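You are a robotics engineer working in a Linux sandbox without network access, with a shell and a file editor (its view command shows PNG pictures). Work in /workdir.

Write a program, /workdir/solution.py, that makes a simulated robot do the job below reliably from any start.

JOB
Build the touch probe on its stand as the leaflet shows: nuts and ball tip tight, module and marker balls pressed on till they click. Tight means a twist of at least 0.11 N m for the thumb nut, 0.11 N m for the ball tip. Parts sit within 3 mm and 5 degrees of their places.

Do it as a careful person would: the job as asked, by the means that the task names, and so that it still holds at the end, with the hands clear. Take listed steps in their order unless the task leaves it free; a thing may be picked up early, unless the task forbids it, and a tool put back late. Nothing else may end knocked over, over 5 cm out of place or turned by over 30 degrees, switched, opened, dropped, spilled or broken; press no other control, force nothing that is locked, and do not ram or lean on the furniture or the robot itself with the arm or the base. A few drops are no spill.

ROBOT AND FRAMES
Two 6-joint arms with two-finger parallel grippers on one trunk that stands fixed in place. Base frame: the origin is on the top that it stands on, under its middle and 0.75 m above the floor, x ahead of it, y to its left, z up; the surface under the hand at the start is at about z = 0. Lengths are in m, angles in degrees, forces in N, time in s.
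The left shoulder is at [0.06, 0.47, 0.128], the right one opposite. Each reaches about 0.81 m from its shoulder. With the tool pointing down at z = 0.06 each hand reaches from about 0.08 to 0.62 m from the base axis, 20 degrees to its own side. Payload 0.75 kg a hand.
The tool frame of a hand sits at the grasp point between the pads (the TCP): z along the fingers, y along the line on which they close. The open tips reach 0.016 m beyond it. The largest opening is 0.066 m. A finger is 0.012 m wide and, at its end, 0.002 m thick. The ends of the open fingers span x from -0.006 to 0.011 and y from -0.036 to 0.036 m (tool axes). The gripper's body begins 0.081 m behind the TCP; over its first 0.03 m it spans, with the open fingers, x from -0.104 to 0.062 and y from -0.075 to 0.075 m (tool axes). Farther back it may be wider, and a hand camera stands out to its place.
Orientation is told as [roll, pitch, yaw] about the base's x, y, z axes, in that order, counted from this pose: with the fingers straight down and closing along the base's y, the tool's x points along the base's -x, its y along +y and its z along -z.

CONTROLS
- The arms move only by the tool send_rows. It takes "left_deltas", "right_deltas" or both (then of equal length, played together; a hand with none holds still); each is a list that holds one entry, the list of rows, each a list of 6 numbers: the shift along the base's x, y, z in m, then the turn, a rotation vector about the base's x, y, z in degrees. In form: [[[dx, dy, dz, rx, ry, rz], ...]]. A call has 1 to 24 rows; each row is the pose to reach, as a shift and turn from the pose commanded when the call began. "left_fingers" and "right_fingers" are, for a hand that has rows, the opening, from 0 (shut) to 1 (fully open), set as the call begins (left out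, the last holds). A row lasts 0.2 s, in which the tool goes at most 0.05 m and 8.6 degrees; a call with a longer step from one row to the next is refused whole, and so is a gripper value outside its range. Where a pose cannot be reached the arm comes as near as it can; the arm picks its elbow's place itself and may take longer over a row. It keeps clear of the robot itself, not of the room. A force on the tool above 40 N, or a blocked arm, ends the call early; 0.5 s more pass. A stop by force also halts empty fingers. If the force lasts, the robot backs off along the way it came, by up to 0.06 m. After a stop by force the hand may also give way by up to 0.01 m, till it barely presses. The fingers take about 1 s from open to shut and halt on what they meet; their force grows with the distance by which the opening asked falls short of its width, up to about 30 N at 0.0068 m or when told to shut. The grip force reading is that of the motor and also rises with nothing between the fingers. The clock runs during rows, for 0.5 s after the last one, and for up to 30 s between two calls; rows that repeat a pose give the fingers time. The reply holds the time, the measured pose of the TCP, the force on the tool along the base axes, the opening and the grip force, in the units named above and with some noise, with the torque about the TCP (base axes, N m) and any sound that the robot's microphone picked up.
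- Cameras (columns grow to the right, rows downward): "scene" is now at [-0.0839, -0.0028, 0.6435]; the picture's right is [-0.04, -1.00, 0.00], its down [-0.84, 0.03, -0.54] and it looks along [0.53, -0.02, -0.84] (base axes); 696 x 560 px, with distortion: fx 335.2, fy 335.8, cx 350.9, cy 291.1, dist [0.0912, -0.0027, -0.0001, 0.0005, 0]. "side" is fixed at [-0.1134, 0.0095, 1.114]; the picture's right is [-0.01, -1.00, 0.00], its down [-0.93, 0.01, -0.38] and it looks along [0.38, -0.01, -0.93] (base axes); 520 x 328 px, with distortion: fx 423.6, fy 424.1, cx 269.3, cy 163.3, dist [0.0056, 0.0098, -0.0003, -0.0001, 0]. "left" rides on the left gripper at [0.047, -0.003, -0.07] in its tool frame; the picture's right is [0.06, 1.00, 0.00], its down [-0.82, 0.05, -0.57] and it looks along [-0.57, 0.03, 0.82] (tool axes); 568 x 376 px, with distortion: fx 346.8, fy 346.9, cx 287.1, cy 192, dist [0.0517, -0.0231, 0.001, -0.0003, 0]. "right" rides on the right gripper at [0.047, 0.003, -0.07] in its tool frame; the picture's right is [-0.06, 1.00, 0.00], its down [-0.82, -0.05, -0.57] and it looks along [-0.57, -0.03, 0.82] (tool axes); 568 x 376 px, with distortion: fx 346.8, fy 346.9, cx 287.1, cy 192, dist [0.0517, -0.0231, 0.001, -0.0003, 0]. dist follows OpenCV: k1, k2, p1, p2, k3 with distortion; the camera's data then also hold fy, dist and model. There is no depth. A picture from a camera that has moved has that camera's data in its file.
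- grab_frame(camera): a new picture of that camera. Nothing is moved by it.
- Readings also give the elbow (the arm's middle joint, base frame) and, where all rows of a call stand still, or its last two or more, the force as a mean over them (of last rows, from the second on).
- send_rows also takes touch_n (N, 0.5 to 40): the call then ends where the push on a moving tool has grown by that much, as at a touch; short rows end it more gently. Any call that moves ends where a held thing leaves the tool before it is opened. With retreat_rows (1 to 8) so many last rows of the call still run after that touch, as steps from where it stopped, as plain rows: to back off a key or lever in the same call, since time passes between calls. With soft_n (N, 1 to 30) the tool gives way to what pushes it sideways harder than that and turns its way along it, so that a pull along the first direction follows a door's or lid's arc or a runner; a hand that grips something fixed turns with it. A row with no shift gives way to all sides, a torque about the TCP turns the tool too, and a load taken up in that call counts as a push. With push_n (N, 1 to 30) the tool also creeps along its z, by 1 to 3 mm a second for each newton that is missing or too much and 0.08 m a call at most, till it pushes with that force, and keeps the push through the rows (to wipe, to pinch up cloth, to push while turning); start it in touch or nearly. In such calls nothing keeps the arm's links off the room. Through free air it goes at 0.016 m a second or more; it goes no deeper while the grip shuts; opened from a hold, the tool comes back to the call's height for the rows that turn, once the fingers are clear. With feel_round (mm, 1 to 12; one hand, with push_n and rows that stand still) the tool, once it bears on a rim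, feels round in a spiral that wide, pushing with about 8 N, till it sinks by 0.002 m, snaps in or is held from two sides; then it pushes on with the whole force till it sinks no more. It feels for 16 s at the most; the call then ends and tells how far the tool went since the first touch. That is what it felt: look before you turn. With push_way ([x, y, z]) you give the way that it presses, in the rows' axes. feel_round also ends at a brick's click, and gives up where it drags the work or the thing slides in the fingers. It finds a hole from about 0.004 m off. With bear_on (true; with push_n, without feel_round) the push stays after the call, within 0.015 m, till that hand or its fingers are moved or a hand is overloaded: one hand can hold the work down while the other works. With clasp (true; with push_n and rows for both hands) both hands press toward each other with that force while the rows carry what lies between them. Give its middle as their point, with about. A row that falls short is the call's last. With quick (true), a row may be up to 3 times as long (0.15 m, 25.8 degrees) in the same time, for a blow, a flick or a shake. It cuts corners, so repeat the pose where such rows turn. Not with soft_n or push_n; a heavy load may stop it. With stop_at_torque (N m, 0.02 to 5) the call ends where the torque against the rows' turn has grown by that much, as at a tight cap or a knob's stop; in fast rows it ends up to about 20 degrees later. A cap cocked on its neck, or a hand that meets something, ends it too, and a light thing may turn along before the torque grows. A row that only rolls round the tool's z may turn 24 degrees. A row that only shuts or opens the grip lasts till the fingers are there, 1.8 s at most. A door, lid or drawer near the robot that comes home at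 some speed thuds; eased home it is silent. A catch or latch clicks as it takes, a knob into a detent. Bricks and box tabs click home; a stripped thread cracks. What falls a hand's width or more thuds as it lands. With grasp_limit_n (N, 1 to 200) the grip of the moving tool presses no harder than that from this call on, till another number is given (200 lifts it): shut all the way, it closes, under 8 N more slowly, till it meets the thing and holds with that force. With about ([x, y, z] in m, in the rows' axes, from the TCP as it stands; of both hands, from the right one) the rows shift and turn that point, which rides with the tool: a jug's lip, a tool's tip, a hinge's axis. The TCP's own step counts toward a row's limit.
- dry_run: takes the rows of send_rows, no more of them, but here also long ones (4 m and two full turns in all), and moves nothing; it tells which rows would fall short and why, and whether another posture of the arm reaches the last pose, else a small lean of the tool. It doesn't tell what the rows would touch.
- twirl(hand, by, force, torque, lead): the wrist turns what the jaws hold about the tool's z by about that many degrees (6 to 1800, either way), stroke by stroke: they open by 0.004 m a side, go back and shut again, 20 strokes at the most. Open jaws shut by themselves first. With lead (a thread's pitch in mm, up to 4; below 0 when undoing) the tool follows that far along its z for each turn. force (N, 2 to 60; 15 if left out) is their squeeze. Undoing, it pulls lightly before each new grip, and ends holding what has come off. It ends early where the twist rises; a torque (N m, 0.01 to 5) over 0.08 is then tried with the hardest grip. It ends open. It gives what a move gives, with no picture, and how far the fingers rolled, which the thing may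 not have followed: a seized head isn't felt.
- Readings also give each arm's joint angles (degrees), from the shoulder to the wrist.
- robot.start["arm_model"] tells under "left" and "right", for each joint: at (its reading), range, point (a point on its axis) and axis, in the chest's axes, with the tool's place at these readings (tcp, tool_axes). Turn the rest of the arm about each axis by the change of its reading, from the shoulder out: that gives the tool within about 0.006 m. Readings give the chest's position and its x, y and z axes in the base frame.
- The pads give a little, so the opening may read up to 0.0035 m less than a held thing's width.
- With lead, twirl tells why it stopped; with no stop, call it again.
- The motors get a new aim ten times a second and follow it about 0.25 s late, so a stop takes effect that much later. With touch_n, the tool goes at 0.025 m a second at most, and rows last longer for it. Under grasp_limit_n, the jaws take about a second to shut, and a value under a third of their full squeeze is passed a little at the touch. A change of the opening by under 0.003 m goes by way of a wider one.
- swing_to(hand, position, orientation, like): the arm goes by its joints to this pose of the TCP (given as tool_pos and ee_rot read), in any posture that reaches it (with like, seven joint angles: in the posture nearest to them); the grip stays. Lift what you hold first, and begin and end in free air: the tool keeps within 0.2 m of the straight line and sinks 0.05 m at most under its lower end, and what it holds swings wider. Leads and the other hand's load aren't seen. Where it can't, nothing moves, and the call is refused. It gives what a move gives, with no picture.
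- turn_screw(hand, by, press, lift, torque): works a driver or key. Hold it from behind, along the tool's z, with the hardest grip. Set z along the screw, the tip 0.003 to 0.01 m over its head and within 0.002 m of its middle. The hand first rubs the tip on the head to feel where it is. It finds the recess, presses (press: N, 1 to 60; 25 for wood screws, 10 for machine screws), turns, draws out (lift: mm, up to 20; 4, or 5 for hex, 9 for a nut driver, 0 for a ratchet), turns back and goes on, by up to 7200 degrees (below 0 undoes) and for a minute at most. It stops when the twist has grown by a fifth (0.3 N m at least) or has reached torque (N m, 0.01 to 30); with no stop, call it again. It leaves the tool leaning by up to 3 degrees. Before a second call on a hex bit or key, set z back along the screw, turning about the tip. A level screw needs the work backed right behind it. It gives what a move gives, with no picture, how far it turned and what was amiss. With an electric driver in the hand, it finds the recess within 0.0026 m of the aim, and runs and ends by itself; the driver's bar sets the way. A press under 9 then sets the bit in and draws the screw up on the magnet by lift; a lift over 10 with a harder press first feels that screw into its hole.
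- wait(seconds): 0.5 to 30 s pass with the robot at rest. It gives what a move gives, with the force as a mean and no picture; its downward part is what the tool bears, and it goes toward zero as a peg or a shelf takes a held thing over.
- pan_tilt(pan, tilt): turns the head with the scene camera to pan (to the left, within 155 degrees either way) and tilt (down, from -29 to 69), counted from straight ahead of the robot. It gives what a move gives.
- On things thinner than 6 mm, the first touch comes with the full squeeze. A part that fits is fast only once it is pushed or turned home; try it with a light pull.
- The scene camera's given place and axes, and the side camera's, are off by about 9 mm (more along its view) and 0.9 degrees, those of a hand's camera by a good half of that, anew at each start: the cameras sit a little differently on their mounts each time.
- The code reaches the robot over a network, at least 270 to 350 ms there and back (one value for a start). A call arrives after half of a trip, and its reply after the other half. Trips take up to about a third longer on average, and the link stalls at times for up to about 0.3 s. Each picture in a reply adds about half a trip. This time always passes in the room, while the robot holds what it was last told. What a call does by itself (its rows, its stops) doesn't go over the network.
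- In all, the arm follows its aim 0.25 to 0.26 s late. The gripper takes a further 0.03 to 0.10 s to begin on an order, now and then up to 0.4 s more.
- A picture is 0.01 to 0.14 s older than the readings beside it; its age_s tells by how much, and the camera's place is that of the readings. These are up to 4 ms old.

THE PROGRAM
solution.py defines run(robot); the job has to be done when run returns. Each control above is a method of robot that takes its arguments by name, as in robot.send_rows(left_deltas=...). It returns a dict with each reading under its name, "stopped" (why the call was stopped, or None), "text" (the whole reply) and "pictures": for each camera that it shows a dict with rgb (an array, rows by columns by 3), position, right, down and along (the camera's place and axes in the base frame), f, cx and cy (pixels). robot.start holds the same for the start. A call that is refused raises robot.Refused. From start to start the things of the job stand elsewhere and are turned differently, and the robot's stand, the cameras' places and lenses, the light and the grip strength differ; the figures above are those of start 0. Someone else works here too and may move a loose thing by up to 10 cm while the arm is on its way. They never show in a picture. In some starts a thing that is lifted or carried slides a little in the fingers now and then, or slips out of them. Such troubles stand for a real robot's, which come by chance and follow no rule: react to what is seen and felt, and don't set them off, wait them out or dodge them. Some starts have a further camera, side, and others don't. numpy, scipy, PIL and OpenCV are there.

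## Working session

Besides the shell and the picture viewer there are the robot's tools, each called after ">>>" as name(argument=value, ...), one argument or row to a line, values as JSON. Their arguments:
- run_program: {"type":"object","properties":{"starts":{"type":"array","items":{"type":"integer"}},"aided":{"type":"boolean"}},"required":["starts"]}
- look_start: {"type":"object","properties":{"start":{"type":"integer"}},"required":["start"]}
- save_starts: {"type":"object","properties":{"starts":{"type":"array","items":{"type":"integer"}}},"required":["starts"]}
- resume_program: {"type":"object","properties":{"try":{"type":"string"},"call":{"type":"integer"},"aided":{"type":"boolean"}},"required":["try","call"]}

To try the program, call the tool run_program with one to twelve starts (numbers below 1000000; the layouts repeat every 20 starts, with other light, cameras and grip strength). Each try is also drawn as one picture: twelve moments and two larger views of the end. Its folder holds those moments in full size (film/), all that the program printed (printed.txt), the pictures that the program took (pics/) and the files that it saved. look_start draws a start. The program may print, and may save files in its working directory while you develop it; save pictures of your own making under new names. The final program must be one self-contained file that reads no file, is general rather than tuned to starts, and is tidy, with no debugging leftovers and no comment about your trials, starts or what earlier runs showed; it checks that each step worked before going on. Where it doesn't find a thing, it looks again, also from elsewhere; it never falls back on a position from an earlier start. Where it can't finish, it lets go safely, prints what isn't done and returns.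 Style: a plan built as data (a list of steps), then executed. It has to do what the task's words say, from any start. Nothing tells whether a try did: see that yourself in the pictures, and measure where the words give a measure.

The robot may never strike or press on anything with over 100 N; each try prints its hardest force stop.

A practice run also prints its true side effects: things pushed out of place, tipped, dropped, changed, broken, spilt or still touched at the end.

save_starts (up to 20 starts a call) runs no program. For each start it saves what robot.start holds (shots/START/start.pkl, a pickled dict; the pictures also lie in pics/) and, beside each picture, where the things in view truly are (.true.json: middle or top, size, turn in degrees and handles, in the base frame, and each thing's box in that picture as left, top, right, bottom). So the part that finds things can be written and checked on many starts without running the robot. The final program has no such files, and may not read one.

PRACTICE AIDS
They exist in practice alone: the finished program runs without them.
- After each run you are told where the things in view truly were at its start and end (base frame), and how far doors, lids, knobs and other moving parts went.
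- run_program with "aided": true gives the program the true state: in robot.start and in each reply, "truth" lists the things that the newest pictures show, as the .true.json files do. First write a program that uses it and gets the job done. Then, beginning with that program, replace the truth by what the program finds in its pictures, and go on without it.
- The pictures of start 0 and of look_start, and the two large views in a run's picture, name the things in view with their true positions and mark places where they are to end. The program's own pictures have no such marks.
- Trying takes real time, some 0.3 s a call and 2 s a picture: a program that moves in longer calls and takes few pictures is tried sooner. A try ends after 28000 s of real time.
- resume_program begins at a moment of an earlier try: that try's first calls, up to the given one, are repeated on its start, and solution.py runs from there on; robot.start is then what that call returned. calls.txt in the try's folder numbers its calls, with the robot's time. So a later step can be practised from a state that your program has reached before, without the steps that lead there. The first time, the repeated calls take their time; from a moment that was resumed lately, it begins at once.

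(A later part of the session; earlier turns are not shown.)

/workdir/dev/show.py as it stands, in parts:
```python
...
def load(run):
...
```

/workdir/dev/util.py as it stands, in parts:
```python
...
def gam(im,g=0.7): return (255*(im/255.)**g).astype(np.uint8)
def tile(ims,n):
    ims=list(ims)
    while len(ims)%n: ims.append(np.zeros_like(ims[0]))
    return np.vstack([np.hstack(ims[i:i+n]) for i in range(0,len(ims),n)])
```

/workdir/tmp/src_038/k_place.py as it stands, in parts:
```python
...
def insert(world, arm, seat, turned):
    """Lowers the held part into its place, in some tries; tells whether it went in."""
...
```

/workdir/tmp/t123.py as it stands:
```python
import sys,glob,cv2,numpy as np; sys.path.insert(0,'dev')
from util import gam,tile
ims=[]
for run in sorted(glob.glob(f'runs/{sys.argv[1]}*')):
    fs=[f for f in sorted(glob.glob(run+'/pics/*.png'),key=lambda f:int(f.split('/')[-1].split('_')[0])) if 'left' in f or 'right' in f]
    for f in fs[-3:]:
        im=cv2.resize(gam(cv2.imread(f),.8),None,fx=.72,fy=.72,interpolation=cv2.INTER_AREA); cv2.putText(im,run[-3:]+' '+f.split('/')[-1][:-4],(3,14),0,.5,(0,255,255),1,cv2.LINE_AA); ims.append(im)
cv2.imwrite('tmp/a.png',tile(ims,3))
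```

View /workdir/tmp/a.png

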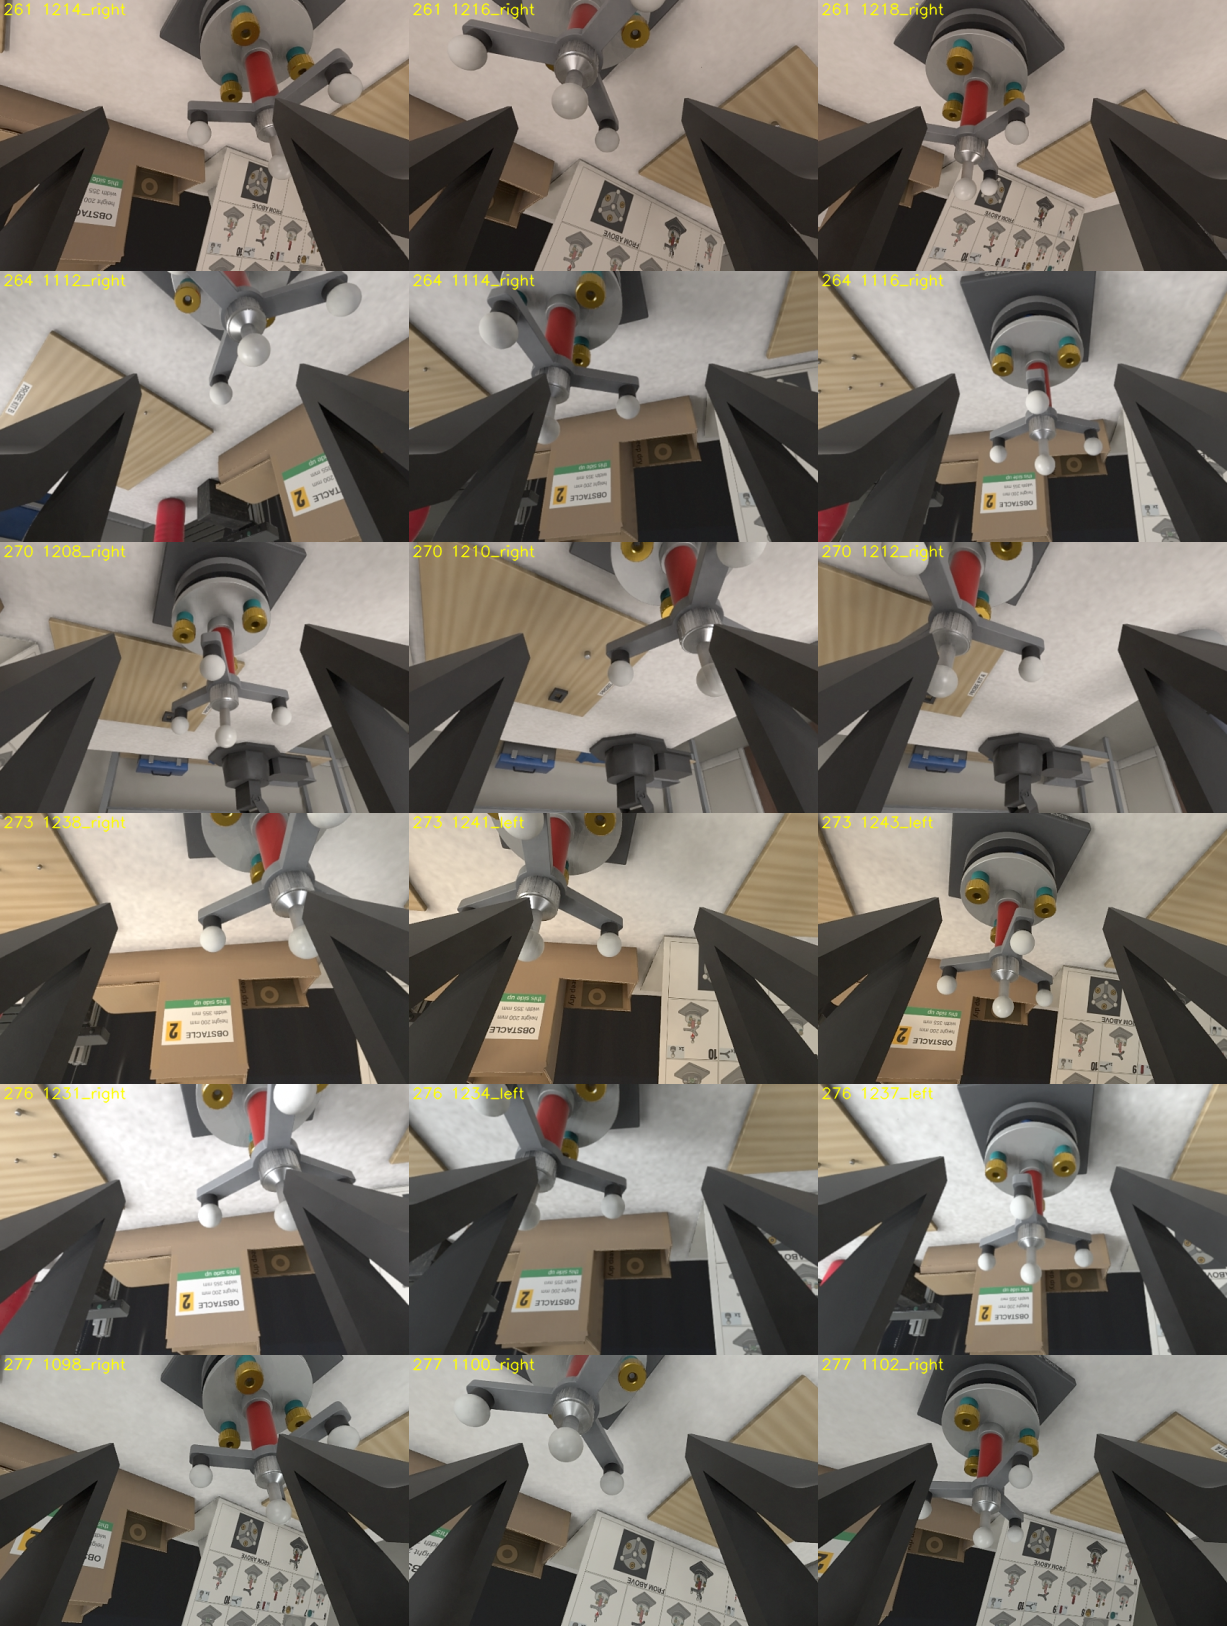

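```bash
cd /workdir && cat > tmp/t124.py <<'EOF'
import sys,glob,json,numpy as np
for run in sorted(sum((glob.glob(f'runs/{r}*') for r in sys.argv[1:]),[])):
    fs=sorted(glob.glob(run+'/pics/*.json'),key=lambda f:int(f.split('/')[-1].split('_')[0])); out=[]; scenes=0
    for f in fs:
        n,cam=f.split('/')[-1][:-5].split('_')[:2]
        if 'true' in f or cam=='side': continue
        if cam=='scene': scenes+=1; out.append(f'S{n}'); continue
        j=json.load(open(f)); p=np.array(j['position'])*1000; a=np.array(j['along'])
        if scenes>=4 and p[2]>262 and -0.96<a[2]<-0.85:
            g=p-a*p[2]/a[2]; out.append(f'{n}({g[0]:.0f},{g[1]:.0f})')
    s=[];
    print(run[-12:],' '.join(out)[:900])
EOF
python tmp/t124.py 038 039
```

```text
038_start240 S000 S006 S054 S137 140(299,-38) 920(276,42) S966
038_start243 S000 S006 S055 S138 141(381,-37) 860(404,-158) S879
038_start245 S000 S006 S054 S138 141(310,26) S929 936(335,84) S938 940(164,-295) 942(196,-282) 944(205,-301) 946(197,-328) 949(329,33) S951 953(231,44) 957(380,151) 959(515,258) 961(239,253) 963(357,380) 965(229,479) 967(354,549) 969(512,491) 971(491,582) 973(359,521) 975(198,582) 977(226,358) 979(352,294) 981(518,383) 983(514,145) 985(243,107) 988(211,-35) 992(359,-134) 994(508,-252) 996(213,-240) 998(352,-362) 1000(225,-459) 1002(365,-541) 1004(505,-463) 1006(501,-569) 1008(350,-502) 1010(211,-571) 1012(214,-345) 1014(357,-282) 1016(521,-360) 1019(504,-126) 1021(221,-109) S1023 1025(339,65) 1050(334,74) 1155(297,20) S1158 1161(117,-217) 1163(143,-196) 1165(158,-216) 1167(154,-234) 1170(335,81) 1195(316,24)
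038_start248 S000 S006 S054 S137 140(329,24) 238(323,18) S938 1038(326,23) 1061(304,23) 1112(348,40) 1137(354,57)
038_start251 S000 S006 S054 S137 140(365,-49) 288(485,435) 657(337,-75) 681(321,-21) S926
038_start255 S000 S006 S055 S138 141(388,-60) 159(385,-52) 215(394,-82) 357(356,-38) 364(341,-37) S366 368(171,-213) 370(186,-202) 372(212,-205) 374(209,-233) 376(348,-36) 515(353,-37) 966(252,-85) 1007(349,-33) S1042
039_start261 S000 S006 S053 S137 140(353,-25) 188(334,-8) S191 193(444,482) 195(475,483) 197(483,464) 199(457,446) 203(358,-44) 297(359,-33) S300 302(593,-313) 304(598,-312) 306(603,-336) 308(598,-341) 310(301,-6) S320 324(640,-401) 326(642,-414) S333 335(224,16) 339(374,111) 341(531,236) 343(242,220) 345(373,353) 347(249,464) 349(388,547) 351(540,474) 353(532,567) 355(373,500) 358(228,570) 360(215,323) 362(379,267) 364(533,361) 366(521,113) 368(223,91) 371(211,-29) 375(346,-119) 377(504,-234) 379(213,-226) 382(359,-354) 384(222,-453) 386(363,-534) 388(519,-459) 390(515,-554) 392(367,-490) 394(238,-560) 396(207,-329) 398(364,-266) 400(525,-349) 402(503,-112) 404(221,-86) S407 409(317,-3) 995(329,-7) 1044(246,16) S1061
039_start264 S000 S006 S054 S138 141(377,-45) 355(350,-8) 357(477,-415) 359(490,-445) 361(467,-462) 363(435,-451) 365(368,-21) 709(350,-13) S956 1104(374,-153)
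039_start270 S000 S006 S055 S139 142(368,-51) 189(348,-33) 202(164,-17) 204(148,-14) 206(137,0) 211(333,-28) 236(367,-58) 261(358,-43) 486(330,-27) S1033 1137(352,-34)
039_start273 S000 S006 S053 S137 140(293,16) 218(325,55) 486(323,27) 489(359,72) 491(361,28) 493(313,10) 503(302,16) 529(276,12) 531(356,66) 533(358,26) 535(319,8) 546(279,8) 666(316,56) S1053 1164(321,57) 1228(307,-77)
039_start276 S000 S006 S053 S137 140(359,25) 247(341,67) 257(352,24) 283(372,66) 314(356,26) S316 318(282,254) 320(312,231) 322(305,219) 324(278,209) 327(340,71) 359(372,76) S361 363(284,224) 365(309,212) 367(300,186) 369(275,181) 371(367,29) S373 376(195,-109) 378(209,-87) 380(233,-88) 382(238,-120) 385(373,75) S1015 1119(367,74) 1174(375,70) S1176 1178(209,-100) 1180(225,-82) 1182(252,-94) 1184(253,-113) 1187(378,52) 1220(353,-81)
039_start277 S000 S006 S054 S138 141(342,-32) 836(439,16) S884 1042(391,-25) S1059 1068(331,-68) 1070(380,-111) 1072(374,-147) 1074(301,8)
```

```bash
cd /workdir && cat > tmp/t125.py <<'EOF'
import sys,glob,cv2,numpy as np; sys.path.insert(0,'dev')
from util import gam,tile
ims=[]
num=lambda f:int(f.split('/')[-1].split('_')[0])
for arg in sys.argv[2:]:
    s,n=arg.split(':'); run=sorted(glob.glob(f'runs/*_start{s}'))[-1]
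    fs=[f for f in sorted(glob.glob(run+'/pics/*.png'),key=num) if 'left' in f or 'right' in f]
    i=[num(f)>=int(n) for f in fs].index(True)
    for f in fs[i-3:i]+fs[i+1:i+3]:
        im=cv2.resize(gam(cv2.imread(f),.8),None,fx=.55,fy=.55,interpolation=cv2.INTER_AREA); cv2.putText(im,run[-3:]+' '+f.split('/')[-1][:-4],(3,14),0,.5,(0,0,255),1,cv2.LINE_AA); ims.append(im)
cv2.imwrite(f'tmp/{sys.argv[1]}.png',tile(ims,5))
EOF
python tmp/t125.py a 245:936 245:1155 255:364 261:188 261:297 264:355 270:189; python tmp/t125.py b 273:486 273:529 276:314 276:359 276:1174 277:1066
```

```text
(no output)
```

View /workdir/tmp/a.png

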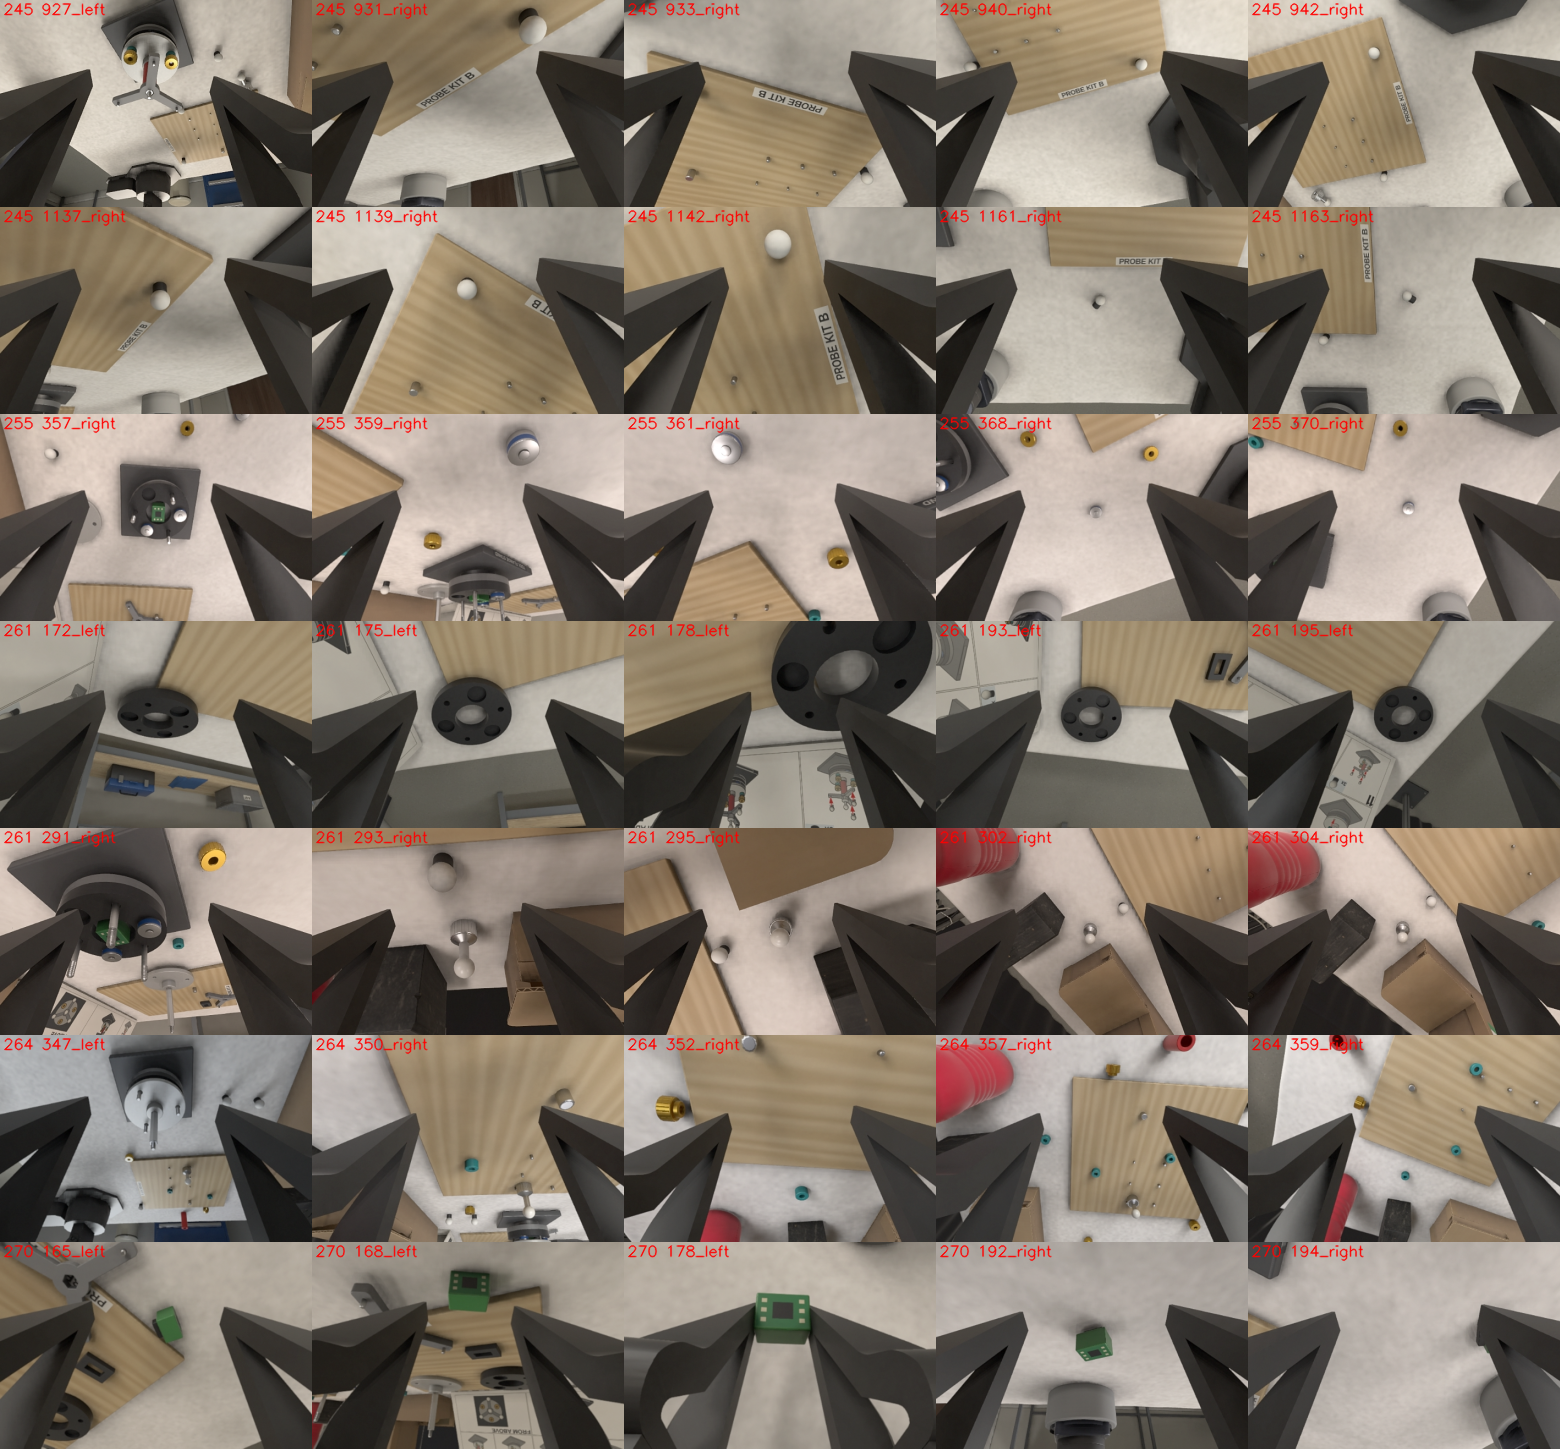

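View /workdir/tmp/b.png

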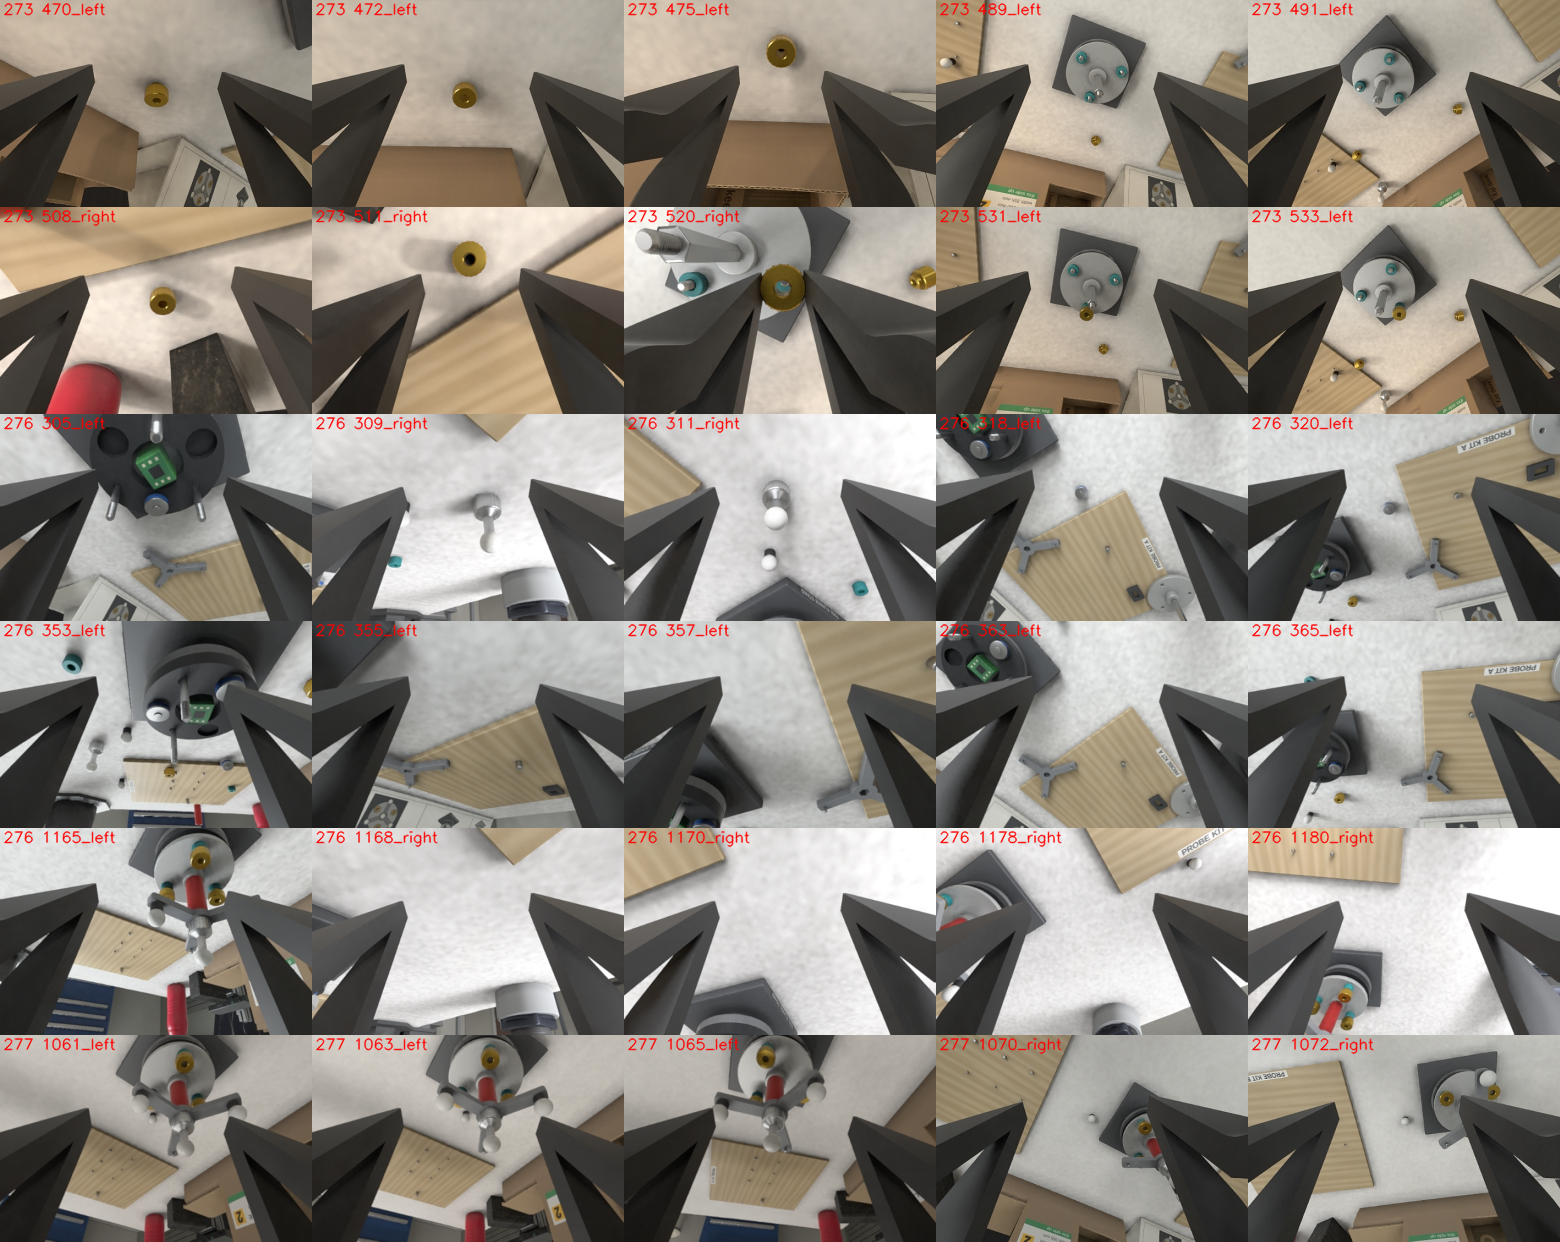

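```bash
cd /workdir; grep -n -i -E "print\(|open\(|truth|pickle|imwrite|TODO|debug|trial|layout|start [0-9]|sleep" solution.py; grep -n "#" solution.py | cut -c1-170 | sed 's/^[0-9]*:.*#/#/' | head -90; cmp solution.py runs/039_start261/solution.py && echo same
```

```text
2235:        print("not done:", step.task)
# ---------------------------------------------------------------- poses
# ---------------------------------------------------------------- solids
# A solid is convex and of one colour. It has bounding planes, patches (points on its surface, with
# normals as long as the area they stand for), and it gives points and tangents on its edges.
# the weight of an edge that isn't on its solid's outline
# the indices of the solids that mirror their surroundings and hardly show
# ---------------------------------------------------------------- the parts of the probe
# Each part's frame lies at its foot, with z along its axis as it is built in.
# direction: that of the fingers' closing line
# the turn about its axis after which it looks the same; 0 if it is round
# the tilts at which it can rest on a table
# the tilt from which it is sure to fall back on its foot
# by how much it tends to turn between the fingers, about the tool's axes
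# what stands behind the work area, with the yaws at which it is looked for
# where on the stand it is built in
# how often a hand has gone for it
# ---------------------------------------------------------------- pictures
# ---------------------------------------------------------------- arms
# Joint angles are counted from the arm stretched level along the base's x axis: waist, shoulder,
# elbow, forearm roll, wrist pitch and wrist roll.
# how far a moving joint trails its command
# how far the command has to lead a joint for the arm's weight
# newton metres to the radian
# forces, in newtons, that tell of a touch and of something in the way
# whether a catch was heard to take, and not to come loose since
# the commanded joint angles, and whether the robot's differ
# ---------------------------------------------------------------- the workplace
# the room behind the stand's middle, before and between the obstacles
# in the tool's frame
# the one that is being filled
# things that weren't there on a closer look
# the kinds of which a part has been out of the hand where it wasn't meant to be
# places round which to look for missing parts
# a picture from the head camera
# the tool poses in which a hand has gone for a part
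# ---------------------------------------------------------------- calibration
# The arms' readings are off by some degrees, so each arm learns its errors from views of the stand.
# distance, yaw from the arm's own direction, lean
# ---------------------------------------------------------------- finding the parts
# where the left hand looks (x, y) and with which yaw; the right hand mirrors it
# tilts of a part that has fallen against something
# the tilt of a part that has fallen on the entry of its seat
# scores of a match that is worth a closer look, and of one that leaves no doubt
# ---------------------------------------------------------------- looking closely
# it shows nearly all the edges of an upright one
# ---------------------------------------------------------------- picking up
# the spot between the fingertips that takes hold
# how far from a part the hand takes its last look at it
# the opening through which the camera sees a part from there
# the cost of a grasp that is sure to run into something
# ---------------------------------------------------------------- putting in place
# the share of a thing's edges that has to fit
# the height over its entry from which a part is lined up
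# the part that bears it
# its place in the host's frame
# the height over that place at which it begins to go in
# the height at which it comes to rest before it is fastened
# for a catch, the force up to which it is pressed
# for a thread, the angle by which the hand has room to turn it at a time
# ---------------------------------------------------------------- screwing
# newton metres
# the height over its seat down to which a part is run before any is tightened
# ---------------------------------------------------------------- making a part easy to take
# ---------------------------------------------------------------- the plan
# what went wrong may have moved it
same
```

>>> run_program(
  starts=[282,287,289,292,298,299],
)

```text
start 282: the program ran to its end; ended at 2317 s after 1047 calls; force stops 0; side effects: none; picture: runs/040_start282/film.png
truly, at the start (base frame, m): sensor ring middle [0.368, 0.239, 0.014], turned 7.0 degrees; load cell middle [0.397, -0.49, 0.015], turned 102.0 degrees; load cell middle [0.535, -0.008, 0.007], turned -61.0 degrees; load cell middle [0.488, -0.323, 0.015], turned -8.0 degrees; tool plate middle [0.466, 0.091, 0.046], turned 78.0 degrees; spring bush middle [0.43, -0.234, 0.008], turned -3.0 degrees; spring bush middle [0.468, -0.029, 0.005], turned -154.0 degrees; spring bush middle [0.523, -0.256, 0.005], turned -17.0 degrees; probe stem middle [0.228, -0.289, 0.028], turned 175.0 degrees; marker star middle [0.199, 0.257, 0.011], turned -43.0 degrees; amplifier module middle [0.324, 0.333, 0.02], turned -63.0 degrees; thumb nut middle [0.256, -0.334, 0.016], turned -26.0 degrees; thumb nut middle [0.318, -0.21, 0.008], turned -162.0 degrees; thumb nut middle [0.346, -0.306, 0.016], turned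 -60.0 degrees; ball tip middle [0.386, -0.399, 0.032], turned 12.0 degrees; marker ball middle [0.294, -0.41, 0.02], turned -179.0 degrees
truly, at the end (base frame, m): sensor ring middle [0.33, -0.05, 0.042], turned -90.0 degrees; load cell middle [0.347, -0.079, 0.05], turned 7.0 degrees; tool plate middle [0.33, -0.05, 0.103], turned 30.0 degrees; spring bush middle [0.312, -0.081, 0.069], turned -6.0 degrees; spring bush middle [0.312, -0.019, 0.069], turned 143.0 degrees; spring bush middle [0.366, -0.05, 0.069], turned 146.0 degrees; probe stem middle [0.33, -0.05, 0.103], turned 159.0 degrees; marker star middle [0.336, -0.04, 0.138], turned 150.0 degrees; amplifier module middle [0.33, -0.05, 0.042], turned -89.0 degrees; thumb nut middle [0.312, -0.081, 0.081], turned 76.0 degrees; thumb nut middle [0.366, -0.05, 0.081], turned -161.0 degrees; thumb nut middle [0.312, -0.019, 0.081], turned 1.0 degrees; ball tip middle [0.33, -0.05, 0.162], turned -127.0 degrees; marker ball middle [0.355, -0.006, 0.15], turned 106.0 degrees; marker ball middle [0.355, -0.093, 0.15], turned 60.0 degrees; marker ball middle [0.28, -0.049, 0.15], turned 2.0 degrees

start 287: the program ran to its end; ended at 2326 s after 1065 calls; force stops 0; side effects: none; picture: runs/040_start287/film.png
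truly, at the start (base frame, m): sensor ring middle [0.283, 0.186, 0.014], turned 35.0 degrees; load cell middle [0.222, -0.445, 0.007], turned 7.0 degrees; load cell middle [0.435, -0.173, 0.007], turned -102.0 degrees; load cell middle [0.255, -0.364, 0.015], turned -85.0 degrees; tool plate middle [0.416, 0.412, 0.054], turned 11.0 degrees; spring bush middle [0.494, -0.261, 0.013], turned 134.0 degrees; spring bush middle [0.441, -0.393, 0.013], turned 12.0 degrees; spring bush middle [0.33, -0.26, 0.013], turned 86.0 degrees; probe stem middle [0.345, -0.507, 0.036], turned 95.0 degrees; marker star middle [0.241, 0.412, 0.015], turned -85.0 degrees; amplifier module middle [0.379, 0.28, 0.02], turned 130.0 degrees; thumb nut middle [0.204, -0.358, 0.008], turned 70.0 degrees; thumb nut middle [0.449, -0.443, 0.016], turned -43.0 degrees; thumb nut middle [0.525, -0.313, 0.01], turned -90.0 degrees; ball tip middle [0.348, -0.591, 0.024], turned -2.0 degrees; marker ball middle [0.199, -0.017, 0.012], turned 153.0 degrees
truly, at the end (base frame, m): sensor ring middle [0.33, -0.051, 0.042], turned 30.0 degrees; load cell middle [0.346, -0.081, 0.05], turned -39.0 degrees; load cell middle [0.346, -0.022, 0.05], turned 153.0 degrees; load cell middle [0.296, -0.051, 0.05], turned 20.0 degrees; tool plate middle [0.33, -0.05, 0.103], turned 29.0 degrees; spring bush middle [0.366, -0.05, 0.069], turned -65.0 degrees; spring bush middle [0.312, -0.019, 0.069], turned -49.0 degrees; spring bush middle [0.312, -0.081, 0.069], turned 40.0 degrees; probe stem middle [0.33, -0.051, 0.103], turned -175.0 degrees; marker star middle [0.336, -0.04, 0.138], turned 150.0 degrees; amplifier module middle [0.33, -0.051, 0.042], turned 91.0 degrees; thumb nut middle [0.312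, -0.019, 0.081], turned -57.0 degrees; thumb nut middle [0.366, -0.051, 0.081], turned 7.0 degrees; thumb nut middle [0.312, -0.082, 0.081], turned 71.0 degrees; ball tip middle [0.33, -0.05, 0.162], turned -32.0 degrees; marker ball middle [0.28, -0.05, 0.15], turned 129.0 degrees

start 289: the program ran to its end; ended at 2199 s after 990 calls; force stops 0; side effects: none; picture: runs/040_start289/film.png
truly, at the start (base frame, m): sensor ring middle [0.439, 0.474, 0.012], turned -18.0 degrees; load cell middle [0.352, -0.407, 0.015], turned -88.0 degrees; load cell middle [0.54, -0.517, 0.007], turned 46.0 degrees; load cell middle [0.261, -0.477, 0.015], turned 23.0 degrees; tool plate middle [0.341, 0.206, 0.054], turned 66.0 degrees; spring bush middle [0.414, -0.275, 0.013], turned 81.0 degrees; spring bush middle [0.25, -0.419, 0.013], turned -80.0 degrees; spring bush middle [0.377, -0.264, 0.013], turned 106.0 degrees; probe stem middle [0.351, -0.34, 0.036], turned -110.0 degrees; marker star middle [0.494, 0.023, 0.007], turned 80.0 degrees; amplifier module middle [0.314, 0.065, 0.012], turned -115.0 degrees; thumb nut middle [0.465, -0.11, 0.008], turned -73.0 degrees; thumb nut middle [0.394, -0.151, 0.008], turned 49.0 degrees; thumb nut middle [0.525, -0.454, 0.008], turned 23.0 degrees; ball tip middle [0.232, -0.548, 0.024], turned 31.0 degrees; marker ball middle [0.229, -0.235, 0.012], turned 112.0 degrees
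truly, at the end (base frame, m): sensor ring middle [0.33, -0.051, 0.042], turned -90.0 degrees; load cell middle [0.347, -0.021, 0.05], turned -88.0 degrees; load cell middle [0.346, -0.08, 0.05], turned -134.0 degrees; load cell middle [0.296, -0.051, 0.05], turned 173.0 degrees; tool plate middle [0.331, -0.05, 0.103], turned -90.0 degrees; spring bush middle [0.366, -0.05, 0.069], turned -130.0 degrees; spring bush middle [0.312, -0.081, 0.069], turned -95.0 degrees; spring bush middle [0.313, -0.019, 0.069], turned 74.0 degrees; probe stem middle [0.331, -0.049, 0.103], turned -95.0 degrees; marker star middle [0.337, -0.06, 0.138], turned 29.0 degrees; amplifier module middle [0.33, -0.051, 0.042], turned -90.0 degrees; thumb nut middle [0.312, -0.081, 0.081], turned -36.0 degrees; thumb nut middle [0.366, -0.05, 0.081], turned -67.0 degrees; thumb nut middle [0.312, -0.019, 0.082], turned -82.0 degrees; ball tip middle [0.331, -0.05, 0.162], turned -175.0 degrees; marker ball middle [0.355, -0.093, 0.15], turned 96.0 degrees

start 292: the program ran to its end; ended at 2272 s after 1016 calls; force stops 0; side effects: none; picture: runs/040_start292/film.png
truly, at the start (base frame, m): sensor ring middle [0.272, 0.42, 0.014], turned 167.0 degrees; load cell middle [0.497, -0.349, 0.015], turned 61.0 degrees; load cell middle [0.258, -0.529, 0.007], turned -68.0 degrees; load cell middle [0.275, -0.443, 0.015], turned 60.0 degrees; tool plate middle [0.434, 0.233, 0.054], turned -104.0 degrees; spring bush middle [0.494, -0.235, 0.005], turned -147.0 degrees; spring bush middle [0.351, -0.193, 0.005], turned -136.0 degrees; spring bush middle [0.448, -0.152, 0.005], turned -28.0 degrees; probe stem middle [0.199, -0.369, 0.01], turned -89.0 degrees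; marker star middle [0.248, 0.189, 0.015], turned -163.0 degrees; amplifier module middle [0.41, 0.113, 0.012], turned -63.0 degrees; thumb nut middle [0.217, 0.023, 0.008], turned -91.0 degrees; thumb nut middle [0.465, -0.451, 0.016], turned -180.0 degrees; thumb nut middle [0.235, -0.125, 0.008], turned 111.0 degrees; ball tip middle [0.431, -0.199, 0.024], turned -119.0 degrees; marker ball middle [0.361, -0.489, 0.02], turned 95.0 degrees
truly, at the end (base frame, m): sensor ring middle [0.33, -0.05, 0.042], turned -90.0 degrees; load cell middle [0.296, -0.05, 0.05], turned 136.0 degrees; load cell middle [0.346, -0.079, 0.05], turned 70.0 degrees; load cell middle [0.346, -0.021, 0.05], turned 59.0 degrees; tool plate middle [0.331, -0.05, 0.103], turned 150.0 degrees; spring bush middle [0.312, -0.019, 0.069], turned -106.0 degrees; spring bush middle [0.366, -0.05, 0.069], turned -18.0 degrees; spring bush middle [0.312, -0.081, 0.069], turned -28.0 degrees; probe stem middle [0.331, -0.05, 0.103], turned -3.0 degrees; marker star middle [0.319, -0.051, 0.138], turned -90.0 degrees; amplifier module middle [0.33, -0.05, 0.042], turned -90.0 degrees; thumb nut middle [0.312, -0.019, 0.082], turned 89.0 degrees; thumb nut middle [0.312, -0.081, 0.081], turned -90.0 degrees; thumb nut middle [0.366, -0.05, 0.081], turned 71.0 degrees; ball tip middle [0.331, -0.05, 0.162], turned 107.0 degrees; marker ball middle [0.281, -0.05, 0.151], turned 110.0 degrees

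start 298: the program ran to its end; ended at 2372 s after 1037 calls; force stops 0; side effects: none; picture: runs/040_start298/film.png
truly, at the start (base frame, m): sensor ring middle [0.389, 0.467, 0.011], turned 113.0 degrees; load cell middle [0.405, -0.408, 0.015], turned 131.0 degrees; load cell middle [0.423, -0.119, 0.007], turned -66.0 degrees; load cell middle [0.211, -0.348, 0.007], turned 27.0 degrees; tool plate middle [0.446, 0.203, 0.054], turned -81.0 degrees; spring bush middle [0.335, -0.427, 0.013], turned -137.0 degrees; spring bush middle [0.507, -0.123, 0.005], turned 108.0 degrees; spring bush middle [0.34, -0.209, 0.005], turned -131.0 degrees; probe stem middle [0.4, -0.346, 0.036], turned -78.0 degrees; marker star middle [0.236, 0.221, 0.015], turned -72.0 degrees; amplifier module middle [0.395, 0.356, 0.02], turned -112.0 degrees; thumb nut middle [0.302, -0.168, 0.008], turned 102.0 degrees; thumb nut middle [0.196, -0.447, 0.008], turned -149.0 degrees; thumb nut middle [0.508, -0.377, 0.016], turned 25.0 degrees; ball tip middle [0.219, -0.235, 0.024], turned 120.0 degrees; marker ball middle [0.368, -0.45, 0.02], turned -177.0 degrees
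truly, at the end (base frame, m): sensor ring middle [0.33, -0.05, 0.042], turned -90.0 degrees; load cell middle [0.296, -0.05, 0.05], turned 161.0 degrees; load cell middle [0.347, -0.02, 0.05], turned -157.0 degrees; load cell middle [0.347, -0.079, 0.05], turned -108.0 degrees; tool plate middle [0.331, -0.05, 0.103], turned -90.0 degrees; spring bush middle [0.312, -0.081, 0.069], turned -84.0 degrees; spring bush middle [0.366, -0.049, 0.069], turned -16.0 degrees; probe stem middle [0.33, -0.05, 0.103], turned -33.0 degrees; marker star middle [0.337, -0.06, 0.138], turned 30.0 degrees; amplifier module middle [0.33, -0.05, 0.042], turned 90.0 degrees; thumb nut middle [0.366, -0.05, 0.081], turned 98.0 degrees; thumb nut middle [0.312, -0.081, 0.081], turned 158.0 degrees; thumb nut middle [0.312, -0.019, 0.082], turned -109.0 degrees; ball tip middle [0.331, -0.05, 0.162], turned -47.0 degrees; marker ball middle [0.356, -0.007, 0.15], turned -41.0 degrees; marker ball middle [0.281, -0.05, 0.151], turned -156.0 degrees

start 299: the program ran to its end; ended at 2303 s after 1007 calls; force stops 0; side effects: none; picture: runs/040_start299/film.png
truly, at the start (base frame, m): sensor ring middle [0.182, 0.301, 0.012], turned 176.0 degrees; load cell middle [0.328, -0.187, 0.011], turned 23.0 degrees; load cell middle [0.362, -0.282, 0.015], turned -113.0 degrees; load cell middle [0.294, -0.525, 0.007], turned -112.0 degrees; tool plate middle [0.419, 0.042, 0.046], turned -99.0 degrees; spring bush middle [0.447, -0.439, 0.013], turned 41.0 degrees; spring bush middle [0.454, -0.393, 0.013], turned 90.0 degrees; spring bush middle [0.24, -0.421, 0.013], turned -140.0 degrees; probe stem middle [0.384, -0.351, 0.036], turned 176.0 degrees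; marker star middle [0.268, 0.183, 0.012], turned 180.0 degrees; amplifier module middle [0.299, 0.383, 0.02], turned -122.0 degrees; thumb nut middle [0.171, -0.351, 0.008], turned 97.0 degrees; thumb nut middle [0.191, -0.2, 0.016], turned 0.0 degrees; thumb nut middle [0.206, -0.247, 0.016], turned 107.0 degrees; ball tip middle [0.201, -0.495, 0.024], turned 1.0 degrees; marker ball middle [0.233, -0.133, 0.012], turned 51.0 degrees
truly, at the end (base frame, m): sensor ring middle [0.281, 0.001, 0.042], turned 30.0 degrees; load cell middle [0.298, -0.028, 0.05], turned 43.0 degrees; load cell middle [0.298, 0.03, 0.05], turned -158.0 degrees; load cell middle [0.247, 0.001, 0.05], turned -52.0 degrees; tool plate middle [0.281, 0.001, 0.103], turned -90.0 degrees; spring bush middle [0.262, 0.032, 0.069], turned -48.0 degrees; spring bush middle [0.316, 0.001, 0.069], turned -136.0 degrees; spring bush middle [0.263, -0.03, 0.069], turned 113.0 degrees; probe stem middle [0.281, 0.001, 0.103], turned -139.0 degrees; marker star middle [0.287, 0.011, 0.138], turned 150.0 degrees; thumb nut middle [0.263, -0.031, 0.081], turned 8.0 degrees; thumb nut middle [0.262, 0.032, 0.081], turned 21.0 degrees; thumb nut middle [0.317, 0.001, 0.081], turned -82.0 degrees; ball tip middle [0.281, 0.001, 0.162], turned 138.0 degrees; marker ball middle [0.231, 0.001, 0.15], turned 36.0 degrees; marker ball middle [0.306, -0.042, 0.15], turned 59.0 degrees
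```

```bash
cd /workdir; wc -c runs/040_*/printed.txt | tail -1; python tmp/t123.py 040; python tmp/t124.py 040; cat > tmp/t126.py <<'EOF'
import sys,glob,json,cv2,numpy as np; sys.path.insert(0,'dev')
from util import gam,tile
ims=[]; num=lambda f:int(f.split('/')[-1].split('_')[0])
for s,xy in (('240',(280,0)),('299',(280,0)),('255',(330,-50)),('282',(330,-50))):
    run=sorted(glob.glob(f'runs/*_start{s}'))[-1]; keep=[]
    for f in sorted(glob.glob(run+'/pics/*.png'),key=num):
        if not('left' in f or 'right' in f) or not 145<num(f)<520: continue
        j=json.load(open(f[:-3]+'json')); p=np.array(j['position'])*1000; a=np.array(j['along']); g=p-a*(p[2]-45)/a[2]
        im=cv2.imread(f); h=cv2.cvtColor(im,cv2.COLOR_BGR2HSV)[30:300,120:450]
        green=((abs(h[...,0].astype(int)-62)<14)&(h[...,1]>90)&(h[...,2]>30)).sum()
        if np.hypot(*(g[:2]-xy))<60 and green>250: keep.append(f)
    for f in keep[1:2]+keep[-3:]:
        im=cv2.resize(gam(cv2.imread(f),.7),None,fx=.65,fy=.65,interpolation=cv2.INTER_AREA); cv2.putText(im,s+' '+f.split('/')[-1][:-4],(3,14),0,.5,(0,0,255),1,cv2.LINE_AA); ims.append(im)
cv2.imwrite('tmp/b.png',tile(ims,4))
EOF
python tmp/t126.py
```

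```text
0 total
040_start282 S000 S006 S055 S138 141(374,-31) 447(401,-177) 449(423,-171) 451(434,-196) 453(411,-211) S960
040_start287 S000 S006 S056 S139 142(349,-43) 735(304,-1) S977 1097(397,-31)
040_start289 S000 S006 S055 S138 141(356,-31) 223(312,-9) S901
040_start292 S000 S006 S055 S138 141(359,-33) 840(333,-6) S927
040_start298 S000 S006 S056 S139 142(372,-60) 227(333,-25) 234(338,-26) S236 238(364,-159) 240(397,-161) 242(401,-182) 244(376,-201) 247(377,-75) 384(324,-26) 913(368,-45) S947
040_start299 S000 S006 S056 S139 142(296,-29) 271(291,-33) S273 275(324,-179) 277(355,-168) 279(364,-190) 281(345,-207) 284(289,33) S908 922(303,-59) 986(314,-22)
```

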